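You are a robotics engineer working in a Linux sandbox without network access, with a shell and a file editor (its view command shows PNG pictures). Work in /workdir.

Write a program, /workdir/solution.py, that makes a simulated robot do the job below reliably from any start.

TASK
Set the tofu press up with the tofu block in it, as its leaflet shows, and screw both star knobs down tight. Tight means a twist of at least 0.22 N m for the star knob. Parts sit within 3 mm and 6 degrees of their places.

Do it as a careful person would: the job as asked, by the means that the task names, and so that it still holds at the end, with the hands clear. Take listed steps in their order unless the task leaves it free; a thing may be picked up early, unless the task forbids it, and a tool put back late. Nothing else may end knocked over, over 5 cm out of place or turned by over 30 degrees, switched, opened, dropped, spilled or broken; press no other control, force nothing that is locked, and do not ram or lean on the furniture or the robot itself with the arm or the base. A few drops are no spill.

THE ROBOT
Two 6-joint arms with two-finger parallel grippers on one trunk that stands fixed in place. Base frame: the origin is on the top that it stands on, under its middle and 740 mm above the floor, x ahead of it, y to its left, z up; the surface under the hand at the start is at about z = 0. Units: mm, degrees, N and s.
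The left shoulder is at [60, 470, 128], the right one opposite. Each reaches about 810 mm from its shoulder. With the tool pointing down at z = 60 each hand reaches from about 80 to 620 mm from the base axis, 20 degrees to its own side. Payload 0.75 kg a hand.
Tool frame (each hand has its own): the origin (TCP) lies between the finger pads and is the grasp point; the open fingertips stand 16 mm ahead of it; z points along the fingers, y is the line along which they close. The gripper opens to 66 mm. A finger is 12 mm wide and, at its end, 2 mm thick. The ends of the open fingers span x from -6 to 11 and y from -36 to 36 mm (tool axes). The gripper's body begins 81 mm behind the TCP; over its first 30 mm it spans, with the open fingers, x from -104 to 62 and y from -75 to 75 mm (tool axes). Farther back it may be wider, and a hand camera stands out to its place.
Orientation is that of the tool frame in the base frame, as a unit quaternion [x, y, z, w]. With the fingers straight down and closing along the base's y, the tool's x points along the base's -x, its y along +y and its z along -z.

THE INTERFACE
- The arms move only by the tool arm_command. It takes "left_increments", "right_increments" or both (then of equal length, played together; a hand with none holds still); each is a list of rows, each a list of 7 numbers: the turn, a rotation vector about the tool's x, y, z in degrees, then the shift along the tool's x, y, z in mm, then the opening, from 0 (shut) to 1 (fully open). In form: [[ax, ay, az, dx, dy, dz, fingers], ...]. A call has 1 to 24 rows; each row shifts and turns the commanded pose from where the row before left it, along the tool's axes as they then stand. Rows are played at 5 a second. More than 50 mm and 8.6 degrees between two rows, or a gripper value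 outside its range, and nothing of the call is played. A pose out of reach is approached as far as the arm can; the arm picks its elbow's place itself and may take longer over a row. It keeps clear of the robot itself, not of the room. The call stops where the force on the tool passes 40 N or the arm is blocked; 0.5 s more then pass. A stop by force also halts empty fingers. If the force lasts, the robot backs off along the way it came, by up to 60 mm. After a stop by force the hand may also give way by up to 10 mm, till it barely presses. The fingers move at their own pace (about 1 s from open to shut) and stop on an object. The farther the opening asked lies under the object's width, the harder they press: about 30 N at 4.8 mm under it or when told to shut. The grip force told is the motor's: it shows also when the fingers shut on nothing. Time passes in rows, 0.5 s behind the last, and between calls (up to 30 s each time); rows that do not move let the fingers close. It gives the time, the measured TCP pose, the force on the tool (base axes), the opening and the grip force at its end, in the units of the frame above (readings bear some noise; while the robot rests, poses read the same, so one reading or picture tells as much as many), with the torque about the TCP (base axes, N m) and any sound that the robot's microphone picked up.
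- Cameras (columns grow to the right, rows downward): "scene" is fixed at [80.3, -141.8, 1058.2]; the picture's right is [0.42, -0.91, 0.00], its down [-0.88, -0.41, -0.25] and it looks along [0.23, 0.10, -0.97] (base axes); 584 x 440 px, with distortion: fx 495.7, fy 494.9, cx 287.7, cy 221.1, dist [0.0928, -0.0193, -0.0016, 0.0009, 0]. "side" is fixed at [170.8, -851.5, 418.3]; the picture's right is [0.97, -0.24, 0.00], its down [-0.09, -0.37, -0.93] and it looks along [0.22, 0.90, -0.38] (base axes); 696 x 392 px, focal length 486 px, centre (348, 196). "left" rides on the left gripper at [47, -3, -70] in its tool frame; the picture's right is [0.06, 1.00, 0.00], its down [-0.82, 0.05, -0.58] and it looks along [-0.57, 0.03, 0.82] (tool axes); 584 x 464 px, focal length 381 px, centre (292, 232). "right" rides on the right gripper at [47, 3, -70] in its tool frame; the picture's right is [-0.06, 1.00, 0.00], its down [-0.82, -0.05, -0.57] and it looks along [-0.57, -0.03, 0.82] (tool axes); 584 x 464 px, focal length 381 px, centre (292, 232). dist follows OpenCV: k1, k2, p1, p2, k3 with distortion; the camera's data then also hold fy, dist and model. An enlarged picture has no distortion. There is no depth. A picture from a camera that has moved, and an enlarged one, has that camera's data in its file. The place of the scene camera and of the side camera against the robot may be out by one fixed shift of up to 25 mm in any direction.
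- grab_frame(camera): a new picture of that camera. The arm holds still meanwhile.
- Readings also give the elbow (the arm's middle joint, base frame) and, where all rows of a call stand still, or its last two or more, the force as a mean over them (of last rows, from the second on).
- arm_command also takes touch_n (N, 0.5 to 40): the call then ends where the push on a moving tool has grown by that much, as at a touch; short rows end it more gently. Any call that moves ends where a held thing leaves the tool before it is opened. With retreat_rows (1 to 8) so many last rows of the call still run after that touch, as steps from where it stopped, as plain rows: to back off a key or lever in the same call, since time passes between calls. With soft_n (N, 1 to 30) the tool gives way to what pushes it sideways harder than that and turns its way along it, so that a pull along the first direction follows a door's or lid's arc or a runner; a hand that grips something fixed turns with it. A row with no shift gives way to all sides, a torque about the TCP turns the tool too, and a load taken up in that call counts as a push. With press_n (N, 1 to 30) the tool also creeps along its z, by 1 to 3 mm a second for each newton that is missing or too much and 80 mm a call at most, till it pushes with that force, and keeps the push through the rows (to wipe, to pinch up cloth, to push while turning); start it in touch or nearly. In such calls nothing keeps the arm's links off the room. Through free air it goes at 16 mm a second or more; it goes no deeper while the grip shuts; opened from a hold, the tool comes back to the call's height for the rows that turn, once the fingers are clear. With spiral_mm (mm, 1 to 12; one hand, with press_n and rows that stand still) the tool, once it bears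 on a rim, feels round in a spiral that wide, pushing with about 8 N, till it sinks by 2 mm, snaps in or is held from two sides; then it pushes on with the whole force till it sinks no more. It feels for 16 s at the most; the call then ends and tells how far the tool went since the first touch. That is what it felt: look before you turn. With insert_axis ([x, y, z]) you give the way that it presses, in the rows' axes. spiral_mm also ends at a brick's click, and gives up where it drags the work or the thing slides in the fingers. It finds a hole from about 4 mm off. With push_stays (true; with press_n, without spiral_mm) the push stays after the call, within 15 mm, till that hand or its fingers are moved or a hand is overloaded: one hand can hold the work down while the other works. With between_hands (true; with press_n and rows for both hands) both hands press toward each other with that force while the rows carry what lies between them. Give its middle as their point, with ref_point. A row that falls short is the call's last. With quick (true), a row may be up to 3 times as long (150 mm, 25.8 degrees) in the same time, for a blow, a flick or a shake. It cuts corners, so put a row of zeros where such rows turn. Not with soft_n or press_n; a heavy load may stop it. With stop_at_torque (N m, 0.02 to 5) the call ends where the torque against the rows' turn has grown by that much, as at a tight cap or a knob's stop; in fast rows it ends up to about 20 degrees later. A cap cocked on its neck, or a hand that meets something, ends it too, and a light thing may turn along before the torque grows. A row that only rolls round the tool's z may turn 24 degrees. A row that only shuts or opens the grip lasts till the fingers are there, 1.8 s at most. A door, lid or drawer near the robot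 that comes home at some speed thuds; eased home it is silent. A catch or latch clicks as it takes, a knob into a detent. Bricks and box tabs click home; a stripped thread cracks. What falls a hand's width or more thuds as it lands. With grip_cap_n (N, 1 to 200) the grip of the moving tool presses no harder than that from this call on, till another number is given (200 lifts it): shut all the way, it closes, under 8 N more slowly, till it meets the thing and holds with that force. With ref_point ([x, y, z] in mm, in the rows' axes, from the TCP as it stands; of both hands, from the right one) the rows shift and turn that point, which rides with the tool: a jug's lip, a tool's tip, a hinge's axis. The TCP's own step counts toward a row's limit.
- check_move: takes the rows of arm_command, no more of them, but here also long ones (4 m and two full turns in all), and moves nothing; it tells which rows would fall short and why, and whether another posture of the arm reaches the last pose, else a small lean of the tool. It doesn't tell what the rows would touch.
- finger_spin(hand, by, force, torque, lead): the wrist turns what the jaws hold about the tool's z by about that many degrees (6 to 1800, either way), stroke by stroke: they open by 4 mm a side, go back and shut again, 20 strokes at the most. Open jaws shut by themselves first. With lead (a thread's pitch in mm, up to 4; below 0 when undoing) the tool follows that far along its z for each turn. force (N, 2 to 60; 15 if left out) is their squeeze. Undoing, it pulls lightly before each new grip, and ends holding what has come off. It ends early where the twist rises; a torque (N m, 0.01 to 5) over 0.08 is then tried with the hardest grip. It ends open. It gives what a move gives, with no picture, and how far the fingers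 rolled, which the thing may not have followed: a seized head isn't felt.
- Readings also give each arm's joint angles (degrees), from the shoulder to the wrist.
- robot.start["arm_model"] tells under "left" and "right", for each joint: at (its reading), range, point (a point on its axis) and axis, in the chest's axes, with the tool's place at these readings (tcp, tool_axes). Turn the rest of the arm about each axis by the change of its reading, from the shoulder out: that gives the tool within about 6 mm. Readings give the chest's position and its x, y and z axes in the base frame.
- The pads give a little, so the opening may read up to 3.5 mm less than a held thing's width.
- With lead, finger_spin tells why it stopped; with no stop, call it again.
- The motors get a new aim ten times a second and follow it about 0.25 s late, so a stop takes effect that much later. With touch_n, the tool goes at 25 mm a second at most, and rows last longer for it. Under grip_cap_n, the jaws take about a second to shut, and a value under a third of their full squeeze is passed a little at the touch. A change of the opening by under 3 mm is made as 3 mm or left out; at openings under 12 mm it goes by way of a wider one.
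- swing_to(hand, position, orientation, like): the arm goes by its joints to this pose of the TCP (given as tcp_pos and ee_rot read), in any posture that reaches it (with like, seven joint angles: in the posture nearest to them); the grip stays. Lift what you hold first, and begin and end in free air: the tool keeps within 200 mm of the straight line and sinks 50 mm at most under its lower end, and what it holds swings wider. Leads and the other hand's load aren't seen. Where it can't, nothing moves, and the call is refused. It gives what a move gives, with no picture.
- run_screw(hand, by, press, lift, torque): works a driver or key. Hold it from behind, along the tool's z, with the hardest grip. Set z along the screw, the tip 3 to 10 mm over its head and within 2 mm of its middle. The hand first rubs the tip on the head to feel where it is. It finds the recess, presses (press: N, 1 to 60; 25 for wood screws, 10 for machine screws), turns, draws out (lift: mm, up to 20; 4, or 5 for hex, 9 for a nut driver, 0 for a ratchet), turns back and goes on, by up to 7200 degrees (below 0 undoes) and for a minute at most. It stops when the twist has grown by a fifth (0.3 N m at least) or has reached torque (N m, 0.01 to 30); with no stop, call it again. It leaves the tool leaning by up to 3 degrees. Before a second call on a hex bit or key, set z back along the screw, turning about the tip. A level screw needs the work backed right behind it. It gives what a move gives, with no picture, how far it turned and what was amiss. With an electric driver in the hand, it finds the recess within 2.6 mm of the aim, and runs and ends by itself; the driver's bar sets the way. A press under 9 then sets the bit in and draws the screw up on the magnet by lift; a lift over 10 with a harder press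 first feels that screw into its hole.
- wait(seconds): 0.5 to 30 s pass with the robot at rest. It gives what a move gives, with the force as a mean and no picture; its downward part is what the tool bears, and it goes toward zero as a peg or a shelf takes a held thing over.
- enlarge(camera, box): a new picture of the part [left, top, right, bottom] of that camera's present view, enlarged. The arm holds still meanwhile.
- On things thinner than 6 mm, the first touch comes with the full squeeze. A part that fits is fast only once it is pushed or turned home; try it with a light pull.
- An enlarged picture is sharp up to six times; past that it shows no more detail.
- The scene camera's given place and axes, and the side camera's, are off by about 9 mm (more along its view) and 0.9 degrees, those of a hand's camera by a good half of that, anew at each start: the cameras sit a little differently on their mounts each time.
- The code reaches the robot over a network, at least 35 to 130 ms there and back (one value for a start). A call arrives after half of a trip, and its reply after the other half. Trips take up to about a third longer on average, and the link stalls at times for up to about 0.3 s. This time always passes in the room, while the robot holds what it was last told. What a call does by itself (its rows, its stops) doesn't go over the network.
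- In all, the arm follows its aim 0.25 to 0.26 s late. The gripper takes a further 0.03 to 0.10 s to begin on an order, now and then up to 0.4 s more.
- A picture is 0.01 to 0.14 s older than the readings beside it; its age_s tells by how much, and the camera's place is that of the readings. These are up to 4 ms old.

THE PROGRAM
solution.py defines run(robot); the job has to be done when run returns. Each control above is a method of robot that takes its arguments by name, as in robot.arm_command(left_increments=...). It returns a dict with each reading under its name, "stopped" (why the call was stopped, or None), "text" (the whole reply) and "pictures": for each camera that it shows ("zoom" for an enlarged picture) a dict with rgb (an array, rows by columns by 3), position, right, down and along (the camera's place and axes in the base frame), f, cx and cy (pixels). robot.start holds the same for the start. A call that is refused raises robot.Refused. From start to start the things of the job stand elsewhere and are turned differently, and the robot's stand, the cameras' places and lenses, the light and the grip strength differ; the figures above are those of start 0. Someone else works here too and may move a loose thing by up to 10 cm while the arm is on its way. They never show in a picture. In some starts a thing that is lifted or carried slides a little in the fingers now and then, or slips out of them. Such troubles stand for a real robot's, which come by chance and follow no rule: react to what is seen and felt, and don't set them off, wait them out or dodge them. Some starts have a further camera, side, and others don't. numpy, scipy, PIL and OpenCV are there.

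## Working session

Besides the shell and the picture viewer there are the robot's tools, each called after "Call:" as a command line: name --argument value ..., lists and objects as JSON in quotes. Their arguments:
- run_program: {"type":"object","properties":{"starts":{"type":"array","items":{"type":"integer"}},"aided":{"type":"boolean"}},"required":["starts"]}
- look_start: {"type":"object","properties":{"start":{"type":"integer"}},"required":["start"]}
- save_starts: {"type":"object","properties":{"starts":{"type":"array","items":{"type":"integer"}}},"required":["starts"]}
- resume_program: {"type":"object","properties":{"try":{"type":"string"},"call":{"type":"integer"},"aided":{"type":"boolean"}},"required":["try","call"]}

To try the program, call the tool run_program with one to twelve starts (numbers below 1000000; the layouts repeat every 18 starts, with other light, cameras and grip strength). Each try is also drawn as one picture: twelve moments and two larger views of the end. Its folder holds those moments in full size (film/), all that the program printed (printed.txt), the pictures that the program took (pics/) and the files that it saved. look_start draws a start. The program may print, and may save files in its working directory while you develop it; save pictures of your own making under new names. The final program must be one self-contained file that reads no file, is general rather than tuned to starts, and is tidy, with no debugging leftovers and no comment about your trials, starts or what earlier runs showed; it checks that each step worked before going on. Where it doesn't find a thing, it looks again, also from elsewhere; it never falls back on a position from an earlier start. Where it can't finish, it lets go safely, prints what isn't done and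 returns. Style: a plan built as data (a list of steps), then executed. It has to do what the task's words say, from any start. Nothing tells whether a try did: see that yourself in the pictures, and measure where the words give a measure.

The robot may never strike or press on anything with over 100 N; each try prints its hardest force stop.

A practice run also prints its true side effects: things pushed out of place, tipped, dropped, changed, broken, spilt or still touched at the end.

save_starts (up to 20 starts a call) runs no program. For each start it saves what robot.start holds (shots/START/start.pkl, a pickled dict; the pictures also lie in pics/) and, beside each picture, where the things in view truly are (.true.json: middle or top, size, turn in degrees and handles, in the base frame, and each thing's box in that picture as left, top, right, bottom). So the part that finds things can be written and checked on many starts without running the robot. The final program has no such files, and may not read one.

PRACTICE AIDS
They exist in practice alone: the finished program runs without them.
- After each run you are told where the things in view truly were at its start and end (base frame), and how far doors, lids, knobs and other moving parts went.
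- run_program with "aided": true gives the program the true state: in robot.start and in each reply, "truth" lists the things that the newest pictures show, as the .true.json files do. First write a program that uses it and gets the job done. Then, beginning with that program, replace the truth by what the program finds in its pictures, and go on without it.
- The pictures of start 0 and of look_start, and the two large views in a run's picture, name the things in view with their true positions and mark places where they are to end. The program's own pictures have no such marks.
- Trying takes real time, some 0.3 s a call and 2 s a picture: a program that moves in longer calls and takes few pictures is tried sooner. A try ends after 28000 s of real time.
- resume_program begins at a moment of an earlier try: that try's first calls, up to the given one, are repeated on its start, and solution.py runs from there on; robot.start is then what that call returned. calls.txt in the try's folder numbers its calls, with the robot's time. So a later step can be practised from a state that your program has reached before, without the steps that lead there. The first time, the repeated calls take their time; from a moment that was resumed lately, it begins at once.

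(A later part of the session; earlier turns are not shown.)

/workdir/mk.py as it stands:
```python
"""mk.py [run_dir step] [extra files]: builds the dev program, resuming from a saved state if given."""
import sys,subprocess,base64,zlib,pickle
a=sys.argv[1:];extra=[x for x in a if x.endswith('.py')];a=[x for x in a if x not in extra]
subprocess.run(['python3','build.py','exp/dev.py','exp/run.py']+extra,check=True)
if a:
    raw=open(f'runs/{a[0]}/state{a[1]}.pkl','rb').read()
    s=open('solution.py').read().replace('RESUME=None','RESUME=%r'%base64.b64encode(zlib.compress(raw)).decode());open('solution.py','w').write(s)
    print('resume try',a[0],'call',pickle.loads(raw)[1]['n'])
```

View /workdir/tmp/m.png

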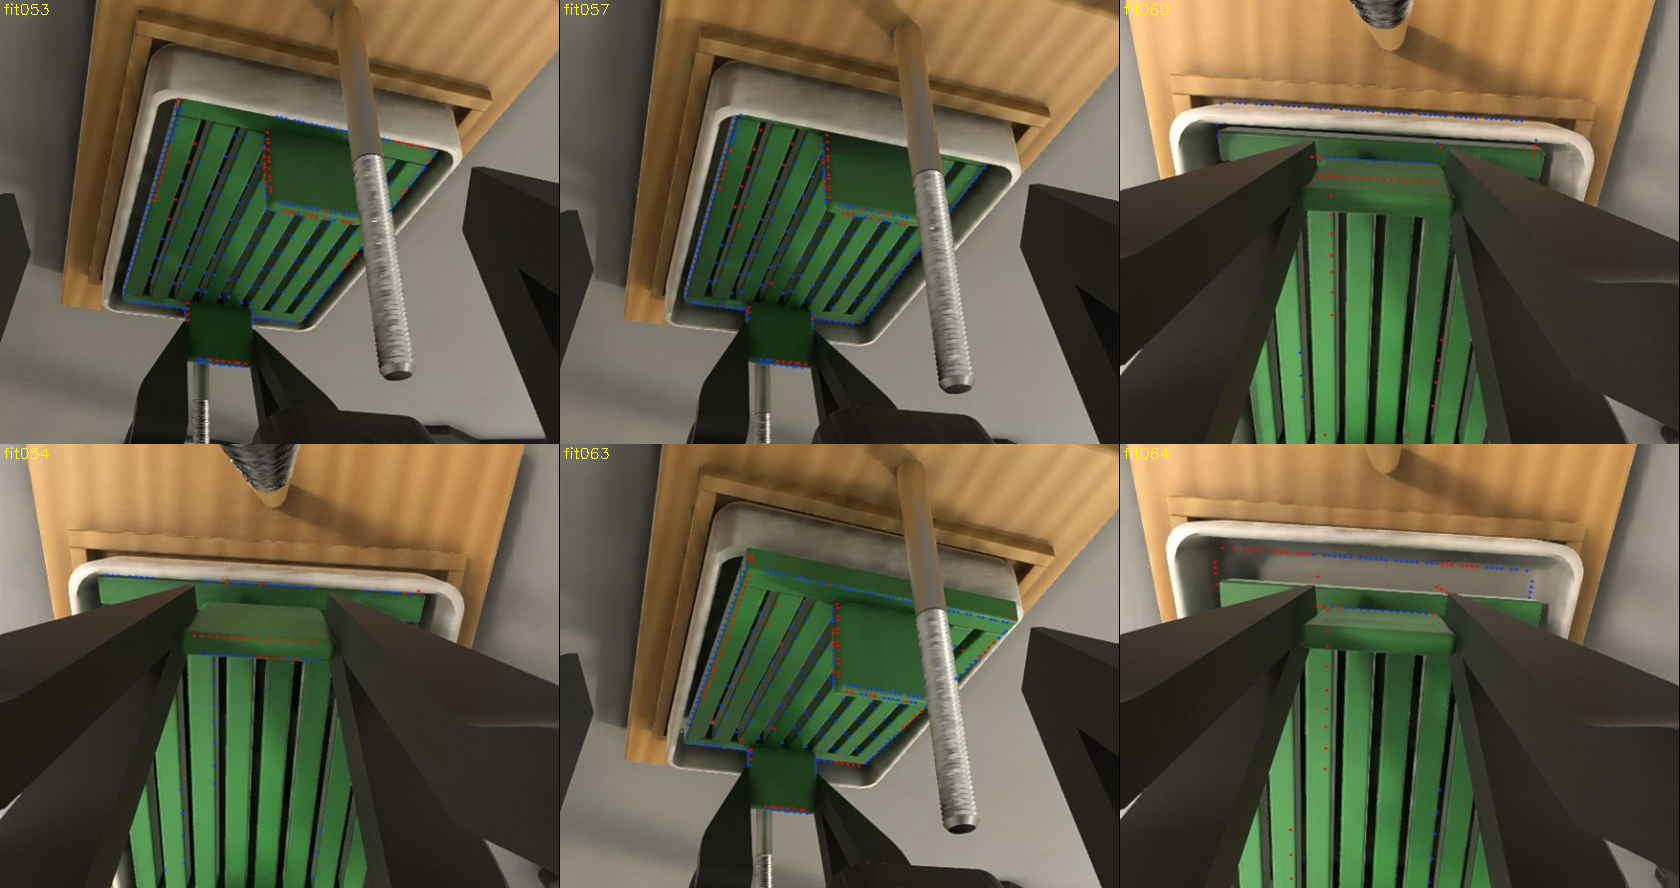

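```bash
cd /workdir && python3 mk.py && cat src/c_vision.py
```

```text
# ---------------------------------------------------------------- fitting shapes to pictures

class Body:
    """A shape at a pose."""

    def __init__(self, shape, pose):
        self.shape, self.pose = shape, pose


def camera_pose(picture):
    axes = np.column_stack([picture["right"], picture["down"], picture["along"]])
    left, _, right = np.linalg.svd(axes)
    return frame(left @ right, picture["position"])


def table_tint(rgb):
    """Colour of the nearly grey pixels, which are mostly table, scaled to a mean of one."""
    pixels = rgb[::4, ::4].reshape(-1, 3).astype(np.float32)
    level = pixels.mean(1)
    grey = (level > 70) & (level < 215) & (np.ptp(pixels, axis=1) < 0.33 * level)
    if grey.sum() < 50:
        return np.ones(3, np.float32)
    return np.median(pixels[grey] / level[grey, None], axis=0)


class Lens:
    """How a camera, which is anything with a pose, maps the room to pixels."""

    def __init__(self, eye, f, centre, size):
        self.eye, self.f, self.centre, self.size = eye, f, centre, size

    def project(self, points):
        local = apply(inverse(self.eye.pose), points)
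        return self.f * local[..., :2] / np.maximum(local[..., 2:], 1.0) + self.centre

    def rays(self, pixels):
        flat_rays = (np.asarray(pixels, float) - self.centre) / self.f
        return np.concatenate([flat_rays, np.ones_like(flat_rays[..., :1])], -1) @ self.eye.pose[:3, :3].T

    def on_level(self, pixels, z):
        rays, origin = self.rays(pixels), self.eye.pose[:3, 3]
        return origin + rays * (z - origin[2]) / np.minimum(rays[..., 2:], -1e-3)

    def inside(self, pixels, margin=0.0):
        return np.all((pixels >= margin) & (pixels <= self.size - 1 - margin), axis=-1)


class View(Lens):
    """A picture without distortion, white balanced, and the camera that took it."""

    def __init__(self, picture, eye):
        rgb = np.ascontiguousarray(picture["rgb"])
        super().__init__(eye, float(picture["f"]), np.array([picture["cx"], picture["cy"]], float) - 0.5,
                         np.array(rgb.shape[1::-1]))
        if picture.get("dist") is not None and np.any(picture["dist"]):
            cx, cy = self.centre
            lens = np.array([[self.f, 0, cx], [0, picture.get("fy", self.f), cy], [0, 0, 1]])
            rgb = cv2.undistort(rgb, lens, np.array(picture["dist"], float), None,
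                                np.array([[self.f, 0, cx], [0, self.f, cy], [0, 0, 1]]))
        self.tint = table_tint(rgb)
        self.rgb = rgb.astype(np.float32) / self.tint.astype(np.float32)
        red, green, blue = cv2.split(self.rgb)
        self.grey = (red + green + blue) / 3
        self.channels = cv2.merge([self.grey, 0.7 * (red - blue), 0.9 * (green - (red + blue) / 2)])
        self.smooth = cv2.GaussianBlur(self.channels, (0, 0), 0.8)
        self.cache = {}

    def mask(self, look):
        """How much each pixel looks like a material, from 0 to 1."""
        if look not in self.cache:
            red, green, blue = cv2.split(cv2.GaussianBlur(self.rgb, (0, 0), 0.8))
            grey = (red + green + blue) / 3
            if look == WOOD:
                value = np.minimum(((red - blue) / (grey + 20) - 0.3) / 0.2, (red - green) / (grey + 20) / 0.1)
            elif look == GREEN:
                value = ((green - np.maximum(red, blue)) / (grey + 20) - 0.1) / 0.15
            elif look == BRIGHT:
                value = (np.minimum(green, blue * 1.2) - 90) / 140
            else:
                value = (105 - np.maximum(np.maximum(red, green), blue)) / 45
            self.cache[look] = value.clip(0, 1)
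        return self.cache[look]

    def response(self, look, blur):
        """For 16 outward directions, how near each pixel lies to such an edge; also the maps' pixel size."""
        if (look, blur) not in self.cache:
            cell = max(1, int(blur / 1.5))
            angles = np.arange(16) * np.pi / 8

            def shrink(image):
                return cv2.GaussianBlur(image, (0, 0), blur)[::cell, ::cell]

            if look == ANY:
                smooth = cv2.GaussianBlur(self.channels, (0, 0), 1.2)
                gx, gy = (cv2.Sobel(smooth, cv2.CV_32F, 1 - k, k, scale=1 / 8) for k in (0, 1))
                xx, yy, xy = (gx * gx).sum(2), (gy * gy).sum(2), (gx * gy).sum(2)
                weight = 1 / (xx + yy + 16) * np.sqrt(blur / 2 + 0.5)
                cos, sin = shrink((xx - yy) * weight), shrink(2 * xy * weight)
                maps = [cos * np.cos(2 * a) + sin * np.sin(2 * a) for a in angles]
            else:
                smooth = shrink(self.mask(look)) * (2.5 * blur / cell)
                gx, gy = (cv2.Sobel(smooth, cv2.CV_32F, 1 - k, k, scale=1 / 8) for k in (0, 1))
                maps = [-gx * np.cos(a) - gy * np.sin(a) for a in angles]
            maps = np.pad(np.array(maps, np.float32).clip(0, 1), ((0, 0), (1, 1), (1, 1)), constant_values=0.1)
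            self.cache[look, blur] = maps, cell
        return self.cache[look, blur]


class Outline:
    """The edge points of a body that a view should show, with their pixels and how these move with the body."""

    def __init__(self, view, body, others=(), pitch=6.0):
        rows, eye = body.shape.rows, apply(inverse(body.pose), view.eye.pose[:3, 3])
        sight = eye - rows[:, 0:3]
        distance = np.linalg.norm(sight, axis=1)
        sight = sight / distance[:, None]
        facing_a, facing_b = (sight * rows[:, 6:9]).sum(1), (sight * rows[:, 9:12]).sum(1)
        border = facing_a * facing_b < 0
        crease = (facing_a > 0.12) & (facing_b > 0.12) & (rows[:, 15] > 0)
        across = np.cross(rows[:, 3:6], sight)
        share = (rows[:, 14] * np.linalg.norm(across, axis=1) * view.f / distance / pitch).clip(0, 1) * (border | crease)
        keep = np.diff(np.floor(np.r_[0.5, np.cumsum(share) + 0.5])) > 0
        rows, border, across = rows[keep], border[keep], unit(across[keep])
        middle = unit(rows[:, 6:9] + rows[:, 9:12])
        across *= np.where((across * middle).sum(1) < 0, -1, 1)[:, None]
        local = rows[:, 0:3] + rows[:, 12:13] * np.where(border[:, None], across, middle)
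        points = apply(body.pose, local)
        pixels = view.project(points)
        keep = view.inside(pixels, 4) & (apply(inverse(view.eye.pose), points)[:, 2] > 20)
        for other in (body, *others):
            back = inverse(other.pose)
            keep[keep] = ~hidden(apply(back, points[keep]), apply(back, view.eye.pose[:3, 3]), other.shape.solids)
        self.view, self.body = view, body
        self.points, self.pixels, self.rows = points[keep], pixels[keep], rows[keep]
        self.border = border[keep]
        self.looks = np.where(self.border, self.rows[:, 13], ANY).astype(int)
        for other in others:
            alike, back = np.flatnonzero(np.isin(self.looks, other.shape.looks)), inverse(other.pose)
            if len(alike):
                beyond = 2 * apply(body.pose, (local - 2 * across)[keep][alike]) - view.eye.pose[:3, 3]
                self.looks[alike[hidden(apply(back, beyond), apply(back, view.eye.pose[:3, 3]), other.shape.solids)]] = ANY
        seen = apply(inverse(view.eye.pose), self.points)
        gain = np.zeros((len(seen), 2, 3))
        gain[:, 0, 0] = gain[:, 1, 1] = 1
        gain[:, :, 2] = -seen[:, :2] / seen[:, 2:]
        self.gain = (gain * (view.f / seen[:, 2])[:, None, None]) @ view.eye.pose[:3, :3].T
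        tangent, outward = (np.einsum("nij,nj->ni", self.gain, v @ body.pose[:3, :3].T)
                            for v in (self.rows[:, 3:6], across[keep]))
        self.tangents = unit(tangent)
        self.normals = self.tangents[:, ::-1] * [1, -1]
        self.normals *= np.where((self.normals * outward).sum(1) < 0, -1, 1)[:, None]

    def __len__(self):
        return len(self.points)

    def motion(self):
        """Pixel shift of each point for a small step of the body."""
        arm = (self.points - self.body.pose[:3, 3])[:, None, :]
        return np.concatenate([np.cross(arm, self.gain), self.gain], axis=2)

    def blur(self, reach):
        """How many mm a point that lies reach from the body's origin would stay uncertain after a fit."""
        jacobian = np.einsum("ni,nij->nj", self.normals, self.motion()) / ([reach] * 3 + [1] * 3)
        return float(np.sqrt(np.trace(np.linalg.inv(jacobian.T @ jacobian / 4 + np.eye(6) / 25))))

    def measure(self, reach):
        """Finds up to four edges across each point: their offsets in pixels and their strengths."""
        span = max(reach, 9) + 2
        steps = np.arange(-span, span + 1, dtype=np.float32)
        spots = [((self.pixels + side * self.tangents)[:, None] + steps[:, None] * self.normals[:, None])
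                 .astype(np.float32) for side in (0.0, -2.0, 2.0)]
        profile = sum(cv2.remap(self.view.smooth, s, None, cv2.INTER_CUBIC, borderMode=cv2.BORDER_REPLICATE)
                      for s in spots) / 3
        slope = np.linalg.norm(profile[:, 2:] - profile[:, :-2], axis=2) / 2
        grain = 2.0 + 2.5 * np.percentile(slope, 35, axis=1, keepdims=True).clip(0, 3)
        before, here, after = slope[:, :-2], slope[:, 1:-1], slope[:, 2:]
        peaks = np.where((here > before) & (here >= after) & (np.abs(steps[2:-2]) <= reach), here, 0)
        strengths = peaks ** 2 / (peaks ** 2 + grain ** 2) * np.sqrt(peaks / (here.max(1, keepdims=True) + 1e-6))
        self.telling = np.zeros(len(self), bool)
        for look in {WOOD, GREEN, DARK} & set(self.looks):
            material = cv2.remap(self.view.mask(look), spots[0], None, cv2.INTER_LINEAR, borderMode=cv2.BORDER_REPLICATE)
            drop = (material[:, :-4] - material[:, 4:]).clip(0, 0.6) / 0.6
            telling = (self.looks == look) & (drop.max(1) > 0.6)
            strengths[telling] = (drop * (0.3 + strengths) * (peaks > 0))[telling].clip(0, 1)
            self.telling |= telling
        best = np.argsort(-strengths, axis=1)[:, :4]
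        bend = np.minimum(before - 2 * here + after, -1e-6)
        self.offsets = np.take_along_axis(steps[2:-2] + (0.5 * (before - after) / bend).clip(-0.5, 0.5), best, 1)
        self.strengths = np.take_along_axis(strengths, best, 1)

    def agreement(self, within=1.5):
        """For each point, whether the picture has an edge there."""
        self.measure(int(within) + 2)
        return ((np.abs(self.offsets) < within) & (self.strengths > 0.2)).any(1)


def search(body, views, others, cov, blurs, seed=0):
    """Moves the body, by about as much as cov allows, to where its outlines best meet the pictures' edges."""
    random = np.random.default_rng(seed)
    start, information = body.pose, np.linalg.inv(cov)
    for blur in blurs:
        outlines = [o for o in (Outline(view, body, others, 8) for view in views) if len(o)]
        count = sum(map(len, outlines))
        if count < 8:
            return
        thin = count // 200 + 1
        groups = []
        for o in outlines:
            bins = np.round(np.arctan2(o.normals[:, 1], o.normals[:, 0]) * 8 / np.pi).astype(int) % 16
            jacobian = o.motion()
            for look in {ANY, *o.looks}:
                pick = np.flatnonzero((o.looks == look) | (look == ANY))[::thin]
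                maps, cell = o.view.response(look, blur)
                weight = min(1.0, 4 / blur) if look == ANY else 1.0
                groups.append((maps, bins[pick, None], o.pixels[pick] / cell + 1.5, jacobian[pick] / cell, weight))
        total = sum(len(g[1]) * g[4] for g in groups)
        mean, so_far = np.zeros(6), step_between(start, body.pose)
        for _ in range(5):
            steps = random.standard_normal((600, 6)) @ np.linalg.cholesky(cov + 1e-14 * np.eye(6)).T + mean
            steps[0] = mean
            scores = -0.003 * (((steps + so_far) @ information) * (steps + so_far)).sum(1)
            for maps, bins, pixels, jacobian, weight in groups:
                spots = (pixels[:, :, None] + jacobian @ steps.T).astype(np.int32)
                scores += maps[bins, spots[:, 1].clip(0, maps.shape[1] - 1),
                               spots[:, 0].clip(0, maps.shape[2] - 1)].sum(0) * weight / total
            elite = steps[np.argsort(-scores)[:30]]
            mean = elite[:10].mean(0)
            cov = 0.15 * cov + 1.2 * (elite - mean).T @ (elite - mean) / len(elite)
        body.pose = moved(body.pose, mean)
        cov = 2 * cov + 0.004 * np.linalg.inv(information)


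def refine(body, views, others, expected, cov, widths):
    """Fits the body to the edges near its outlines and gives the covariance that is left."""
    normal = prior = np.linalg.inv(cov)
    for width in widths:
        outlines = [o for o in (Outline(view, body, others) for view in views) if len(o)]
        if not outlines:
            break
        for o in outlines:
            o.measure(int(2.5 * width) + 1)
        jacobian = np.vstack([np.einsum("ni,nij->nj", o.normals, o.motion()) for o in outlines])
        offsets, strengths = np.vstack([o.offsets for o in outlines]), np.vstack([o.strengths for o in outlines])
        trust = np.concatenate([np.where(o.telling, 1.0, np.where(o.border, 1.0, 0.4) * min(1.0, 1.5 / width))
                                for o in outlines])[:, None] / np.clip(width, 2, 3) ** 2
        pull, step = prior @ step_between(body.pose, expected), np.zeros(6)
        for _ in range(6):
            likely = strengths * np.exp(-0.5 * ((offsets - (jacobian @ step)[:, None]) / width) ** 2)
            weights = likely / (likely.sum(1, keepdims=True) + 0.15) * trust
            normal = prior + jacobian.T @ (jacobian * weights.sum(1)[:, None])
            step = np.linalg.solve(normal, pull + jacobian.T @ (weights * offsets).sum(1))
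        body.pose = moved(body.pose, step)
    return np.linalg.inv(normal)


def support(body, views, others):
    """The share of the outline points that lie on an edge, and how many points there are."""
    outlines = [Outline(view, body, others) for view in views]
    hits = np.concatenate([np.zeros(0, bool)] + [o.agreement() for o in outlines if len(o)])
    return (float(hits.mean()) if len(hits) else 0.0), len(hits)


class Fit:
    """The best match of a shape to the views, given where it is expected and how surely; near narrows the search."""

    def __init__(self, shape, expected, cov, views, others=(), tries=2, near=None):
        self.expected, self.prior, near = expected, cov, cov if near is None else near
        self.pose, self.cov, self.share, self.count, self.surprise = expected, cov, 0.0, 0, 0.0
        outlines = [o for o in (Outline(view, Body(shape, expected), others, 12) for view in views) if len(o)]
        if not outlines:
            return
        motion = np.vstack([o.motion() for o in outlines])
        best = -np.inf

        def doubt(spread_of_pose):
            return np.sqrt(np.einsum("nij,jk,nik->n", motion, spread_of_pose, motion).mean() / 2)

        scopes = [None] * int(min(doubt(cov), doubt(near)) < 12) + [cov] * int(doubt(cov) < 0.8 * doubt(near)) + [near] * tries
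        for seed, scope in enumerate(scopes):
            body = Body(shape, expected)
            if scope is not None:
                blurs = [blur for blur in (24, 12, 6) if doubt(scope) > 0.9 * blur] + [3]
                search(body, views, others, 2 * scope, blurs[seed == len(scopes) - 1:] or blurs, seed)
            fitted = refine(body, views, others, expected, cov, (4, 2.5, 1.5, 1.0))
            share, count = support(body, views, others)
            step = step_between(expected, body.pose)
            surprise = float(step @ np.linalg.solve(cov, step))
            merit = share * count / (count + 15) - 0.003 * surprise
            if merit > best:
                best, self.pose, self.cov = merit, body.pose, fitted
                self.share, self.count, self.surprise = share, count, surprise
            if self.share > 0.8 and self.surprise < 15:
                break


def sightings(view, look, level, outline, angles, cell, area, count):
    """Poses at which a level outline of this look shows best in the view, as (score, pose), the best first."""
    border = np.array(list(itertools.product((0, view.size[0]), (0, view.size[1]))))
    corners = view.on_level(border, level)[:, :2]
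    low, high = np.maximum(corners.min(0), area[0]), np.minimum(corners.max(0), area[1])
    if np.any(high - low < 20 * cell):
        return []
    xs, ys = np.meshgrid(*(np.arange(a, b, cell) for a, b in zip(low, high)))
    pixels = view.project(np.dstack([xs, ys, np.full_like(xs, level)])).astype(np.float32)
    material = 1 - np.log(view.grey.clip(0) + 25) / 2 if look == ANY else view.mask(look)
    chart = cv2.remap(material.astype(np.float32), pixels, None, cv2.INTER_LINEAR, borderMode=cv2.BORDER_REPLICATE)
    chart = cv2.GaussianBlur(chart, (0, 0), 1.1)
    slopes = [cv2.Sobel(chart, cv2.CV_32F, 1 - k, k, scale=1 / 8) for k in (0, 1)]
    weight = view.inside(pixels, 3) / np.sqrt(slopes[0] ** 2 + slopes[1] ** 2 + 0.035 ** 2)
    slopes = [(slope * weight).astype(np.float32) for slope in slopes]
    points, normals = outline
    half = int(np.linalg.norm(points, axis=1).max() / cell) + 2
    best, best_angle = np.full(chart.shape, -1.0), np.zeros(chart.shape)
    for angle in angles:
        rot = turn(Z * angle)[:2, :2]
        spots = np.round(points @ rot.T / cell).astype(int) + half
        score = 0
        for slope, inward in zip(slopes, -rot @ normals.T):
            kernel = np.zeros((2 * half + 1, 2 * half + 1), np.float32)
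            np.add.at(kernel, (spots[:, 1], spots[:, 0]), inward / len(points))
            score = score + cv2.filter2D(slope, -1, kernel, borderType=cv2.BORDER_CONSTANT)
        best_angle[score > best] = angle
        best = np.maximum(best, score)
    found = []
    for _ in range(count):
        at = np.unravel_index(best.argmax(), best.shape)
        found.append((float(best[at]), flat(xs[at], ys[at], best_angle[at], level)))
        best[np.hypot(xs - xs[at], ys - ys[at]) < 18] = -1
    return found


def oblong(length, width):
    """Points along the sides of a rectangle, with their outward normals."""
    sides = [((s, k * width / 2), (0, k)) for s in np.arange(2 - length / 2, length / 2 - 1) for k in (1, -1)]
    sides += [((k * length / 2, s), (k, 0)) for s in np.arange(2 - width / 2, width / 2 - 1) for k in (1, -1)]
    return np.array(sides, float).swapaxes(0, 1)


def circle(radius):
    normals = np.array([heading(a)[:2] for a in np.arange(48) * np.pi / 24])
    return radius * normals, normals
```

Call:
run_program --starts '[83,84,85,86,87,88,89,90,91,92,93,94]' --aided true

```text
start 83: the program ran to its end; ended at 1259 s after 1036 calls; force stops 0; side effects: none; picture: runs/069_start83/film.png
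truly, at the start (base frame, mm): press base middle [254.0, 87.0, 66.0], turned 98.0 degrees; drip pan middle [440.0, 309.0, 11.0], turned 91.0 degrees; draining grid middle [237.0, 286.0, 19.0], turned 180.0 degrees; tofu block middle [320.0, 487.0, 25.0], turned -102.0 degrees; pressing board middle [435.0, -205.0, 17.0], turned -94.0 degrees; steel collar middle [121.0, -14.0, 4.0], turned -79.0 degrees; spacer sleeve middle [423.0, 170.0, 12.0], turned -65.0 degrees; steel collar middle [239.0, -76.0, 4.0], turned 72.0 degrees; spacer sleeve middle [255.0, -203.0, 12.0], turned 39.0 degrees; star knob middle [325.0, -291.0, 11.0], turned 112.0 degrees; star knob middle [425.0, 45.0, 11.0], turned 177.0 degrees; tofu press leaflet middle [624.0, 93.0, 133.0], turned -92.0 degrees; tofu dish middle [320.0, 487.0, 5.0], turned -102.0 degrees
truly, at the end (base frame, mm): press base middle [254.0, 87.0, 66.0], turned 98.0 degrees; drip pan middle [255.0, 88.0, 31.0], turned 98.0 degrees; draining grid middle [254.0, 88.0, 43.0], turned 98.0 degrees; tofu block middle [254.0, 88.0, 53.0], turned 98.0 degrees; pressing board middle [255.0, 87.0, 91.0], turned -82.0 degrees; steel collar middle [242.0, 176.0, 92.0], turned -87.0 degrees; spacer sleeve middle [242.0, 176.0, 108.0], turned -85.0 degrees; steel collar middle [266.0, -2.0, 92.0], turned 33.0 degrees; spacer sleeve middle [267.0, -1.0, 108.0], turned 52.0 degrees; star knob middle [267.0, -2.0, 130.0], turned 122.0 degrees; star knob middle [242.0, 177.0, 130.0], turned 126.0 degrees; tofu dish middle [320.0, 487.0, 5.0], turned -102.0 degrees; juice glass middle [397.0, -740.0, 43.0], turned -90.0 degrees

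start 84: the program ran to its end; ended at 1440 s after 1291 calls; force stops 0; side effects: none; picture: runs/069_start84/film.png
truly, at the start (base frame, mm): press base middle [373.0, -27.0, 66.0], turned 179.0 degrees; drip pan middle [408.0, 230.0, 11.0], turned -15.0 degrees; draining grid middle [163.0, 209.0, 19.0], turned -108.0 degrees; tofu block middle [248.0, 422.0, 25.0], turned -90.0 degrees; pressing board middle [258.0, -328.0, 17.0], turned 55.0 degrees; steel collar middle [423.0, -317.0, 4.0], turned 90.0 degrees; spacer sleeve middle [180.0, 64.0, 12.0], turned 35.0 degrees; steel collar middle [430.0, -173.0, 4.0], turned 19.0 degrees; spacer sleeve middle [230.0, -3.0, 12.0], turned -105.0 degrees; star knob middle [164.0, -16.0, 11.0], turned 110.0 degrees; star knob middle [214.0, -110.0, 11.0], turned -126.0 degrees; tofu press leaflet middle [622.0, 105.0, 133.0], turned -87.0 degrees; tofu dish middle [248.0, 422.0, 5.0], turned -90.0 degrees
truly, at the end (base frame, mm): press base middle [375.0, -33.0, 66.0], turned 176.0 degrees; drip pan middle [376.0, -32.0, 31.0], turned -4.0 degrees; draining grid middle [375.0, -34.0, 43.0], turned 176.0 degrees; tofu block middle [375.0, -32.0, 53.0], turned 176.0 degrees; pressing board middle [375.0, -33.0, 91.0], turned -4.0 degrees; steel collar middle [285.0, -27.0, 92.0], turned 128.0 degrees; spacer sleeve middle [464.0, -39.0, 108.0], turned 36.0 degrees; steel collar middle [464.0, -40.0, 92.0], turned -24.0 degrees; spacer sleeve middle [286.0, -27.0, 108.0], turned -155.0 degrees; star knob middle [465.0, -39.0, 130.0], turned 65.0 degrees; star knob middle [285.0, -27.0, 130.0], turned -148.0 degrees; tofu dish middle [248.0, 422.0, 5.0], turned -90.0 degrees; salt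 pot middle [307.0, -790.0, 21.0], turned -90.0 degrees; juice glass middle [397.0, -790.0, 43.0], turned -90.0 degrees

start 85: the program ran to its end; ended at 1464 s after 1230 calls; force stops 0; side effects: none; picture: runs/069_start85/film.png
truly, at the start (base frame, mm): press base middle [286.0, 25.0, 66.0], turned -7.0 degrees; drip pan middle [382.0, 229.0, 11.0], turned -120.0 degrees; draining grid middle [229.0, 364.0, 19.0], turned 81.0 degrees; tofu block middle [379.0, 446.0, 25.0], turned -80.0 degrees; pressing board middle [526.0, -348.0, 17.0], turned 168.0 degrees; steel collar middle [327.0, -389.0, 4.0], turned 176.0 degrees; spacer sleeve middle [209.0, -262.0, 12.0], turned 149.0 degrees; steel collar middle [122.0, -252.0, 4.0], turned 111.0 degrees; spacer sleeve middle [185.0, -176.0, 12.0], turned 20.0 degrees; star knob middle [283.0, -156.0, 11.0], turned -25.0 degrees; star knob middle [376.0, -225.0, 11.0], turned -11.0 degrees; tofu press leaflet middle [600.0, 92.0, 133.0], turned -91.0 degrees; tofu dish middle [379.0, 446.0, 5.0], turned -80.0 degrees
truly, at the end (base frame, mm): press base middle [286.0, 25.0, 66.0], turned -3.0 degrees; drip pan middle [286.0, 26.0, 31.0], turned -3.0 degrees; draining grid middle [285.0, 26.0, 43.0], turned -3.0 degrees; tofu block middle [286.0, 26.0, 53.0], turned -3.0 degrees; pressing board middle [286.0, 25.0, 91.0], turned 177.0 degrees; steel collar middle [375.0, 20.0, 92.0], turned -93.0 degrees; spacer sleeve middle [197.0, 31.0, 108.0], turned 178.0 degrees; steel collar middle [197.0, 31.0, 92.0], turned 123.0 degrees; spacer sleeve middle [375.0, 20.0, 108.0], turned -63.0 degrees; star knob middle [196.0, 30.0, 130.0], turned -3.0 degrees; star knob middle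 [376.0, 20.0, 130.0], turned 42.0 degrees; tofu dish middle [379.0, 446.0, 5.0], turned -80.0 degrees; salt pot middle [307.0, -790.0, 21.0], turned -90.0 degrees; juice glass middle [397.0, -790.0, 43.0], turned -90.0 degrees

start 86: the program ran to its end; ended at 1370 s after 1082 calls; force stops 0; side effects: none; picture: runs/069_start86/film.png
truly, at the start (base frame, mm): press base middle [331.0, 53.0, 66.0], turned -87.0 degrees; drip pan middle [146.0, 156.0, 11.0], turned -132.0 degrees; draining grid middle [369.0, 273.0, 19.0], turned -29.0 degrees; tofu block middle [416.0, 473.0, 25.0], turned -127.0 degrees; pressing board middle [554.0, -283.0, 17.0], turned 18.0 degrees; steel collar middle [177.0, -8.0, 4.0], turned -172.0 degrees; spacer sleeve middle [96.0, -45.0, 12.0], turned 72.0 degrees; steel collar middle [59.0, -333.0, 4.0], turned 157.0 degrees; spacer sleeve middle [97.0, 10.0, 12.0], turned -100.0 degrees; star knob middle [215.0, -335.0, 11.0], turned -103.0 degrees; star knob middle [286.0, -298.0, 11.0], turned 52.0 degrees; tofu press leaflet middle [576.0, 65.0, 133.0], turned -90.0 degrees
truly, at the end (base frame, mm): press base middle [331.0, 53.0, 66.0], turned -87.0 degrees; drip pan middle [331.0, 52.0, 31.0], turned -87.0 degrees; draining grid middle [331.0, 53.0, 43.0], turned -87.0 degrees; tofu block middle [331.0, 53.0, 53.0], turned 93.0 degrees; pressing board middle [331.0, 52.0, 91.0], turned 93.0 degrees; steel collar middle [335.0, -38.0, 92.0], turned 172.0 degrees; spacer sleeve middle [336.0, -38.0, 108.0], turned 20.0 degrees; steel collar middle [327.0, 142.0, 92.0], turned -167.0 degrees; spacer sleeve middle [327.0, 142.0, 108.0], turned 12.0 degrees; star knob middle [327.0, 143.0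, 130.0], turned -84.0 degrees; star knob middle [335.0, -37.0, 130.0], turned 45.0 degrees; salt pot middle [257.0, -740.0, 21.0], turned -90.0 degrees; juice glass middle [347.0, -740.0, 43.0], turned -90.0 degrees; tofu dish middle [416.0, 473.0, 5.0], turned -127.0 degrees; pepper shaker middle [187.0, -840.0, 31.0], turned -90.0 degrees; oil cruet middle [367.0, -840.0, 46.0], turned -90.0 degrees

start 87: the program ran to its end; ended at 1431 s after 1162 calls; force stops 0; side effects: none; picture: runs/069_start87/film.png
truly, at the start (base frame, mm): press base middle [319.0, 90.0, 66.0], turned -89.0 degrees; drip pan middle [413.0, 319.0, 11.0], turned -85.0 degrees; draining grid middle [121.0, 135.0, 19.0], turned 8.0 degrees; tofu block middle [217.0, 375.0, 25.0], turned -122.0 degrees; pressing board middle [388.0, -184.0, 17.0], turned -75.0 degrees; steel collar middle [246.0, -88.0, 4.0], turned -36.0 degrees; spacer sleeve middle [430.0, 93.0, 12.0], turned -82.0 degrees; steel collar middle [121.0, -182.0, 4.0], turned 171.0 degrees; spacer sleeve middle [166.0, 22.0, 12.0], turned -71.0 degrees; star knob middle [198.0, -206.0, 11.0], turned -5.0 degrees; star knob middle [295.0, -342.0, 11.0], turned 140.0 degrees; tofu press leaflet middle [569.0, 10.0, 133.0], turned -90.0 degrees; tofu dish middle [217.0, 375.0, 5.0], turned -122.0 degrees
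truly, at the end (base frame, mm): press base middle [319.0, 90.0, 66.0], turned -90.0 degrees; drip pan middle [319.0, 90.0, 31.0], turned -90.0 degrees; draining grid middle [319.0, 91.0, 43.0], turned -90.0 degrees; tofu block middle [319.0, 90.0, 53.0], turned 91.0 degrees; pressing board middle [320.0, 90.0, 91.0], turned -89.0 degrees; steel collar middle [318.0, 180.0, 92.0], turned -28.0 degrees; spacer sleeve middle [320.0, -1.0, 108.0], turned -85.0 degrees; steel collar middle [320.0, 0.0, 92.0], turned 158.0 degrees; spacer sleeve middle [318.0, 180.0, 108.0], turned -29.0 degrees; star knob middle [319.0, 180.0, 130.0], turned 30.0 degrees; star knob middle [320.0, 0.0, 130.0], turned 151.0 degrees; tofu dish middle [217.0, 375.0, 5.0], turned -122.0 degrees; salt pot middle [257.0, -740.0, 21.0], turned -90.0 degrees; juice glass middle [347.0, -740.0, 43.0], turned -90.0 degrees; oil cruet middle [367.0, -840.0, 46.0], turned -90.0 degrees

start 88: the program ran to its end; ended at 1394 s after 1142 calls; force stops 0; side effects: none; picture: runs/069_start88/film.png
truly, at the start (base frame, mm): press base middle [241.0, 85.0, 66.0], turned -2.0 degrees; drip pan middle [327.0, 327.0, 11.0], turned -110.0 degrees; draining grid middle [42.0, 269.0, 19.0], turned -89.0 degrees; tofu block middle [225.0, 505.0, 25.0], turned -95.0 degrees; pressing board middle [322.0, -228.0, 17.0], turned -92.0 degrees; steel collar middle [84.0, -66.0, 4.0], turned 81.0 degrees; spacer sleeve middle [219.0, -196.0, 12.0], turned 67.0 degrees; steel collar middle [483.0, -280.0, 4.0], turned 70.0 degrees; spacer sleeve middle [313.0, -37.0, 12.0], turned 122.0 degrees; star knob middle [172.0, -141.0, 11.0], turned -152.0 degrees; star knob middle [28.0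, -267.0, 11.0], turned 97.0 degrees; tofu press leaflet middle [520.0, 42.0, 133.0], turned -89.0 degrees
truly, at the end (base frame, mm): press base middle [241.0, 87.0, 66.0], turned -2.0 degrees; drip pan middle [242.0, 87.0, 31.0], turned -2.0 degrees; draining grid middle [240.0, 90.0, 43.0], turned -2.0 degrees; tofu block middle [241.0, 87.0, 53.0], turned 178.0 degrees; pressing board middle [240.0, 86.0, 91.0], turned -1.0 degrees; steel collar middle [330.0, 84.0, 92.0], turned -154.0 degrees; spacer sleeve middle [151.0, 89.0, 108.0], turned 115.0 degrees; steel collar middle [150.0, 89.0, 92.0], turned 130.0 degrees; spacer sleeve middle [330.0, 84.0, 108.0], turned 99.0 degrees; star knob middle [331.0, 84.0, 130.0], turned -130.0 degrees; star knob middle [151.0, 90.0, 130.0], turned 11.0 degrees; tofu dish middle [225.0, 505.0, 5.0], turned -95.0 degrees; juice glass middle [297.0, -740.0, 43.0], turned -90.0 degrees; salt pot middle [207.0, -740.0, 21.0], turned -90.0 degrees; oil cruet middle [317.0, -840.0, 46.0], turned -90.0 degrees; light switch rocker middle [634.0, 500.0, 453.0], turned to 7.0 degrees (shut -7.0, open 7.0)
truly, parts that move: light switch rocker turns from -7 (shut) to 7 (open) degrees: 7 at the start, 7 to 7 on the way, 7 at the end

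start 89: the program ran to its end; ended at 1463 s after 1177 calls; force stops 0; side effects: none; picture: runs/069_start89/film.png
truly, at the start (base frame, mm): press base middle [259.0, 63.0, 66.0], turned -102.0 degrees; drip pan middle [378.0, 320.0, 11.0], turned -83.0 degrees; draining grid middle [136.0, 286.0, 19.0], turned 105.0 degrees; tofu block middle [269.0, 482.0, 25.0], turned -93.0 degrees; pressing board middle [414.0, -257.0, 17.0], turned 20.0 degrees; steel collar middle [391.0, 194.0, 4.0], turned 145.0 degrees; spacer sleeve middle [325.0, -426.0, 12.0], turned -127.0 degrees; steel collar middle [70.0, -253.0, 4.0], turned -120.0 degrees; spacer sleeve middle [419.0, 82.0, 12.0], turned -175.0 degrees; star knob middle [311.0, -120.0, 11.0], turned -144.0 degrees; star knob middle [239.0, -215.0, 11.0], turned 53.0 degrees; tofu press leaflet middle [576.0, 65.0, 133.0], turned -90.0 degrees
truly, at the end (base frame, mm): press base middle [256.0, 64.0, 66.0], turned -102.0 degrees; drip pan middle [256.0, 65.0, 31.0], turned -102.0 degrees; draining grid middle [256.0, 65.0, 43.0], turned 78.0 degrees; tofu block middle [256.0, 65.0, 53.0], turned 78.0 degrees; pressing board middle [257.0, 65.0, 91.0], turned 78.0 degrees; steel collar middle [276.0, 152.0, 92.0], turned 87.0 degrees; spacer sleeve middle [237.0, -23.0, 108.0], turned -71.0 degrees; steel collar middle [237.0, -24.0, 92.0], turned -115.0 degrees; spacer sleeve middle [276.0, 151.0, 108.0], turned -179.0 degrees; star knob middle [275.0, 152.0, 130.0], turned -97.0 degrees; star knob middle [237.0, -24.0, 130.0], turned 75.0 degrees; tofu dish middle [269.0, 481.0, 5.0], turned -93.0 degrees; salt pot middle [257.0, -740.0, 21.0], turned -90.0 degrees; juice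 glass middle [347.0, -740.0, 43.0], turned -90.0 degrees; oil cruet middle [367.0, -840.0, 46.0], turned -90.0 degrees

start 90: the program ran to its end; ended at 1488 s after 1205 calls; force stops 0; side effects: none; picture: runs/069_start90/film.png
truly, at the start (base frame, mm): press base middle [406.0, 10.0, 66.0], turned -83.0 degrees; drip pan middle [366.0, 241.0, 11.0], turned -105.0 degrees; draining grid middle [153.0, 69.0, 19.0], turned -53.0 degrees; tofu block middle [410.0, 428.0, 25.0], turned -78.0 degrees; pressing board middle [441.0, -236.0, 17.0], turned -85.0 degrees; steel collar middle [252.0, -123.0, 4.0], turned 68.0 degrees; spacer sleeve middle [647.0, -235.0, 12.0], turned -127.0 degrees; steel collar middle [179.0, -302.0, 4.0], turned -48.0 degrees; spacer sleeve middle [275.0, -51.0, 12.0], turned -139.0 degrees; star knob middle [323.0, -210.0, 11.0], turned -86.0 degrees; star knob middle [381.0, -415.0, 11.0], turned -90.0 degrees; tofu press leaflet middle [613.0, 43.0, 133.0], turned -90.0 degrees
truly, at the end (base frame, mm): press base middle [405.0, 9.0, 66.0], turned -83.0 degrees; drip pan middle [405.0, 9.0, 31.0], turned 97.0 degrees; draining grid middle [406.0, 9.0, 43.0], turned -83.0 degrees; tofu block middle [406.0, 9.0, 53.0], turned -83.0 degrees; pressing board middle [405.0, 9.0, 91.0], turned -83.0 degrees; steel collar middle [416.0, -79.0, 92.0], turned 35.0 degrees; spacer sleeve middle [395.0, 98.0, 108.0], turned -54.0 degrees; steel collar middle [394.0, 99.0, 92.0], turned -10.0 degrees; spacer sleeve middle [416.0, -79.0, 108.0], turned -162.0 degrees; star knob middle [416.0, -80.0, 130.0], turned -110.0 degrees; star knob middle [394.0, 98.0, 130.0], turned -25.0 degrees; tofu dish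 middle [410.0, 428.0, 5.0], turned -78.0 degrees; salt pot middle [307.0, -790.0, 21.0], turned -90.0 degrees; juice glass middle [397.0, -790.0, 43.0], turned -90.0 degrees
truly, parts that move: light switch rocker turns from -7 (shut) to 7 (open) degrees: 7 at the start, 7 to 7 on the way, 7 at the end

start 91: the program ran to its end; ended at 1398 s after 1107 calls; force stops 0; side effects: none; picture: runs/069_start91/film.png
truly, at the start (base frame, mm): press base middle [393.0, -30.0, 66.0], turned 100.0 degrees; drip pan middle [151.0, 35.0, 11.0], turned -79.0 degrees; draining grid middle [286.0, 256.0, 19.0], turned -64.0 degrees; tofu block middle [447.0, 409.0, 25.0], turned -65.0 degrees; pressing board middle [454.0, -301.0, 17.0], turned 92.0 degrees; steel collar middle [267.0, -81.0, 4.0], turned -26.0 degrees; spacer sleeve middle [246.0, 53.0, 12.0], turned 87.0 degrees; steel collar middle [372.0, -348.0, 4.0], turned 158.0 degrees; spacer sleeve middle [96.0, -200.0, 12.0], turned -141.0 degrees; star knob middle [189.0, -349.0, 11.0], turned -107.0 degrees; star knob middle [348.0, -231.0, 11.0], turned -116.0 degrees; tofu press leaflet middle [609.0, 53.0, 133.0], turned -92.0 degrees; tofu dish middle [447.0, 409.0, 5.0], turned -65.0 degrees
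truly, at the end (base frame, mm): press base middle [393.0, -30.0, 66.0], turned 100.0 degrees; drip pan middle [393.0, -30.0, 31.0], turned -79.0 degrees; draining grid middle [393.0, -30.0, 43.0], turned -79.0 degrees; tofu block middle [394.0, -29.0, 53.0], turned -79.0 degrees; pressing board middle [393.0, -29.0, 91.0], turned 100.0 degrees; steel collar middle [377.0, 59.0, 92.0], turned -29.0 degrees; spacer sleeve middle [378.0, 59.0, 108.0], turned 102.0 degrees; steel collar middle [409.0, -117.0, 92.0], turned -127.0 degrees; spacer sleeve middle [409.0, -118.0, 108.0], turned 164.0 degrees; star knob middle [377.0, 59.0, 130.0], turned -107.0 degrees; star knob middle [409.0, -118.0, 130.0], turned -150.0 degrees; tofu dish middle [447.0, 409.0, 5.0], turned -65.0 degrees; salt pot middle [307.0, -790.0, 21.0], turned -90.0 degrees; juice glass middle [397.0, -790.0, 43.0], turned -90.0 degrees

start 92: the program ran to its end; ended at 1431 s after 1165 calls; force stops 0; side effects: none; picture: runs/069_start92/film.png
truly, at the start (base frame, mm): press base middle [406.0, -10.0, 66.0], turned -70.0 degrees; drip pan middle [427.0, 209.0, 11.0], turned 16.0 degrees; draining grid middle [210.0, 263.0, 19.0], turned -44.0 degrees; tofu block middle [341.0, 453.0, 25.0], turned -67.0 degrees; pressing board middle [421.0, -331.0, 17.0], turned -7.0 degrees; steel collar middle [178.0, 84.0, 4.0], turned 143.0 degrees; spacer sleeve middle [222.0, -177.0, 12.0], turned -22.0 degrees; steel collar middle [246.0, -29.0, 4.0], turned 5.0 degrees; spacer sleeve middle [287.0, -180.0, 12.0], turned 23.0 degrees; star knob middle [53.0, -219.0, 11.0], turned -8.0 degrees; star knob middle [117.0, -95.0, 11.0], turned 94.0 degrees; tofu press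 leaflet middle [626.0, 15.0, 133.0], turned -90.0 degrees
truly, at the end (base frame, mm): press base middle [405.0, -10.0, 66.0], turned -70.0 degrees; drip pan middle [405.0, -9.0, 31.0], turned 110.0 degrees; draining grid middle [405.0, -11.0, 43.0], turned 109.0 degrees; tofu block middle [407.0, -11.0, 53.0], turned -70.0 degrees; pressing board middle [406.0, -10.0, 91.0], turned 109.0 degrees; steel collar middle [376.0, 74.0, 92.0], turned 159.0 degrees; spacer sleeve middle [376.0, 75.0, 108.0], turned 15.0 degrees; steel collar middle [436.0, -95.0, 92.0], turned -20.0 degrees; spacer sleeve middle [436.0, -95.0, 108.0], turned 16.0 degrees; star knob middle [375.0, 75.0, 130.0], turned -74.0 degrees; star knob middle [435.0, -95.0, 130.0], turned 46.0 degrees; tofu dish middle [340.0, 453.0, 5.0], turned -67.0 degrees; salt pot middle [307.0, -790.0, 21.0], turned -90.0 degrees

start 93: the program ran to its end; ended at 1318 s after 1062 calls; force stops 0; side effects: none; picture: runs/069_start93/film.png
truly, at the start (base frame, mm): press base middle [314.0, 2.0, 66.0], turned 85.0 degrees; drip pan middle [442.0, 417.0, 11.0], turned -71.0 degrees; draining grid middle [190.0, 292.0, 19.0], turned 24.0 degrees; tofu block middle [255.0, 448.0, 25.0], turned -83.0 degrees; pressing board middle [485.0, -304.0, 17.0], turned 69.0 degrees; steel collar middle [132.0, -119.0, 4.0], turned 142.0 degrees; spacer sleeve middle [314.0, -337.0, 12.0], turned -124.0 degrees; steel collar middle [79.0, 24.0, 4.0], turned -110.0 degrees; spacer sleeve middle [445.0, -64.0, 12.0], turned -142.0 degrees; star knob middle [147.0, -212.0, 11.0], turned -5.0 degrees; star knob middle [80.0, -261.0, 11.0], turned 135.0 degrees; tofu press leaflet middle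 [577.0, 61.0, 133.0], turned -89.0 degrees
truly, at the end (base frame, mm): press base middle [314.0, 2.0, 66.0], turned 85.0 degrees; drip pan middle [314.0, 2.0, 31.0], turned -95.0 degrees; draining grid middle [315.0, 3.0, 43.0], turned -95.0 degrees; tofu block middle [314.0, 2.0, 53.0], turned -95.0 degrees; pressing board middle [315.0, 1.0, 91.0], turned 85.0 degrees; steel collar middle [323.0, 91.0, 92.0], turned 150.0 degrees; spacer sleeve middle [305.0, -87.0, 108.0], turned -91.0 degrees; steel collar middle [306.0, -87.0, 92.0], turned -79.0 degrees; spacer sleeve middle [323.0, 91.0, 108.0], turned -76.0 degrees; star knob middle [322.0, 91.0, 130.0], turned 24.0 degrees; star knob middle [306.0, -88.0, 130.0], turned 94.0 degrees; tofu dish middle [255.0, 448.0, 5.0], turned -83.0 degrees; salt pot middle [257.0, -740.0, 21.0], turned -90.0 degrees; juice glass middle [347.0, -740.0, 43.0], turned -90.0 degrees; oil cruet middle [367.0, -840.0, 46.0], turned -90.0 degrees

start 94: the program ran to its end; ended at 1412 s after 1191 calls; force stops 0; side effects: none; picture: runs/069_start94/film.png
truly, at the start (base frame, mm): press base middle [397.0, -1.0, 66.0], turned 113.0 degrees; drip pan middle [337.0, 217.0, 11.0], turned -7.0 degrees; draining grid middle [153.0, 90.0, 19.0], turned -102.0 degrees; tofu block middle [267.0, 377.0, 25.0], turned -75.0 degrees; pressing board middle [451.0, -273.0, 17.0], turned -87.0 degrees; steel collar middle [300.0, -221.0, 4.0], turned -68.0 degrees; spacer sleeve middle [183.0, -407.0, 12.0], turned 8.0 degrees; steel collar middle [179.0, -39.0, 4.0], turned -53.0 degrees; spacer sleeve middle [156.0, -310.0, 12.0], turned -88.0 degrees; star knob middle [104.0, -117.0, 11.0], turned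 -85.0 degrees; star knob middle [351.0, -343.0, 11.0], turned 102.0 degrees; tofu dish middle [267.0, 377.0, 5.0], turned -75.0 degrees
truly, at the end (base frame, mm): press base middle [397.0, -1.0, 66.0], turned 113.0 degrees; drip pan middle [398.0, -1.0, 31.0], turned -67.0 degrees; draining grid middle [396.0, 1.0, 43.0], turned -66.0 degrees; tofu block middle [396.0, -2.0, 53.0], turned -67.0 degrees; pressing board middle [396.0, -1.0, 91.0], turned -67.0 degrees; steel collar middle [432.0, -84.0, 92.0], turned -86.0 degrees; spacer sleeve middle [362.0, 81.0, 108.0], turned 46.0 degrees; steel collar middle [362.0, 81.0, 92.0], turned -16.0 degrees; spacer sleeve middle [432.0, -84.0, 108.0], turned -61.0 degrees; star knob middle [361.0, 81.0, 130.0], turned -64.0 degrees; star knob middle [432.0, -84.0, 130.0], turned 95.0 degrees; tofu dish middle [267.0, 377.0, 5.0], turned -75.0 degrees; salt pot middle [307.0, -790.0, 21.0], turned -90.0 degrees; juice glass middle [397.0, -790.0, 43.0], turned -90.0 degrees
```

```bash
cd /workdir && python3 ev.py 069; grep -H "Setback\|LOST" runs/069_*/printed.txt | cut -c1-170; cat ev.py
```

```text
069_start83 DONE calls 1033 home 0 felt 1 | 6:steel collar slipped out of fingers
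069_start84 DONE calls 1288 home 0 felt 0 | 4:pressing board slipped out of fingers; 10:fingers missed star knob
069_start85 DONE calls 1227 home 0 felt 0 | 2:draining grid is not where it was; 2:draining grid does not sit right
069_start86 DONE calls 1079 home 0 felt 0 | 11:star knob is not where it was
069_start87 DONE calls 1159 home 0 felt 0 | 1:drip pan slipped out of fingers; 1:right arm was stopped: stopped in row 1 (left ha; 1:drip pan slipped out of fingers
069_start88 DONE [grid 3.2 dz0.4 y0 t0] calls 1139 home 0 felt 0 | 3:tofu block does not sit right
069_start89 DONE calls 1174 home 0 felt 0 | 13:board catches on a rod
069_start90 DONE calls 1202 home 0 felt 2 | 1:drip pan is not where it was
069_start91 DONE calls 1104 home 0 felt 0 | 5:steel collar is not where it was
069_start92 DONE [block 2.2 dz0.4 y0 t0] calls 1162 home 0 felt 0 | 1:drip pan is not where it was
069_start93 DONE calls 1059 home 0 felt 1 | 
069_start94 DONE [grid 2.2 dz0.4 y1 t0] calls 1188 home 0 felt 0 | 
runs/069_start83/printed.txt:  LOST steel collar [124.15 -13.24  42.62] 0.0 stopped in row 6 (left hand): the held thing left the tool; the commanded pose is now the meas
runs/069_start83/printed.txt:Setback: the steel collar slipped out of the fingers
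runs/069_start84/printed.txt:  LOST pressing board [ 256.11 -331.8   122.66] 0.0 stopped in row 5 (right hand): the held thing left the tool; the commanded pose is now th
runs/069_start84/printed.txt:Setback: the pressing board slipped out of the fingers
runs/069_start84/printed.txt:Setback: the fingers missed the star knob
runs/069_start85/printed.txt:Setback: the draining grid is not where it was
runs/069_start85/printed.txt:Setback: the draining grid does not sit right
runs/069_start86/printed.txt:Setback: the star knob is not where it was
runs/069_start87/printed.txt:  LOST drip pan [278.77 118.07  79.93] 0.0 stopped in row 14 (left hand): the held thing left the tool; the commanded pose is now the measure
runs/069_start87/printed.txt:Setback: the drip pan slipped out of the fingers
runs/069_start87/printed.txt:Setback: the right arm was stopped: stopped in row 1 (left hand): the held thing left the tool; the commanded pose is now the measured one
runs/069_start87/printed.txt:  LOST drip pan [372.73 120.79  66.87] 0.0 None None
runs/069_start87/printed.txt:Setback: the drip pan slipped out of the fingers
runs/069_start88/printed.txt:Setback: the tofu block does not sit right
runs/069_start89/printed.txt:Setback: the board catches on a rod
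runs/069_start90/printed.txt:Setback: the drip pan is not where it was
runs/069_start91/printed.txt:Setback: the steel collar is not where it was
runs/069_start92/printed.txt:Setback: the drip pan is not where it was
"""ev.py RUNPREFIX: one line for each try: outcome, errors of the parts against the base, setbacks."""
import sys,glob,json,re,numpy as np
Z={'drip pan':31,'draining grid':42.6,'tofu block':52.6,'pressing board':90.6,'steel collar':91.6,'spacer sleeve':107.6,'star knob':130.3}
for d in sorted(glob.glob(f'/workdir/runs/{sys.argv[1]}*'),key=lambda s:int(s.split('start')[-1])):
    try: log=open(d+'/fits.txt').read()
    except Exception: log=''
    out=d.split('/')[-1]+(' DONE' if '# DONE' in log else ' GAVEUP' if 'GAVE UP' in log else ' CRASH')
    try:
        t=json.load(open(d+'/end.json'));t=t['things'] if isinstance(t,dict) else t
        b=[x for x in t if x['name']=='press base'][0];a=np.radians(b['yaw']);R=np.array([[np.cos(a),np.sin(a)],[-np.sin(a),np.cos(a)]])
        for x in t:
            if x['name'] in Z:
                p=R@(np.array(x['centre'][:2])-b['centre'][:2]);r=x['name'].split()[-1] in('collar','sleeve','knob')
                if r: p[0]=abs(p[0])-90
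                e=np.hypot(*p);dz=x['centre'][2]-Z[x['name']];y=0 if r else abs((x['yaw']-b['yaw']+90)%180-90)
                if e>2.2 or abs(dz)>1.2 or y>2.5 or x['tilt']>2: out+=f" [{x['name'].split()[-1]} {e:.1f} dz{dz:.1f} y{y:.0f} t{x['tilt']}]"
    except Exception as e: out+=' (no truth)'
    step='';ev=[]
    for l in log.split('\n'):
        if l.startswith('# =='): step=l.split()[2];calls=l.split()[-3]
        if 'Setback' in l: ev.append(step+':'+l[11:].replace('the ','')[:48])
    homes=log.count('NOTE home');felt=log.count('  felt')
    print(out,'calls',calls if step else '','home',homes,'felt',felt,'|','; '.join(ev))
    p=open(d+'/printed.txt').read()
    if 'Traceback' in p: print('   ',' / '.join(l.strip()[:130] for l in p[p.index('Traceback'):].split('\n')[1:] if l.strip(' ~^'))[-600:])
```

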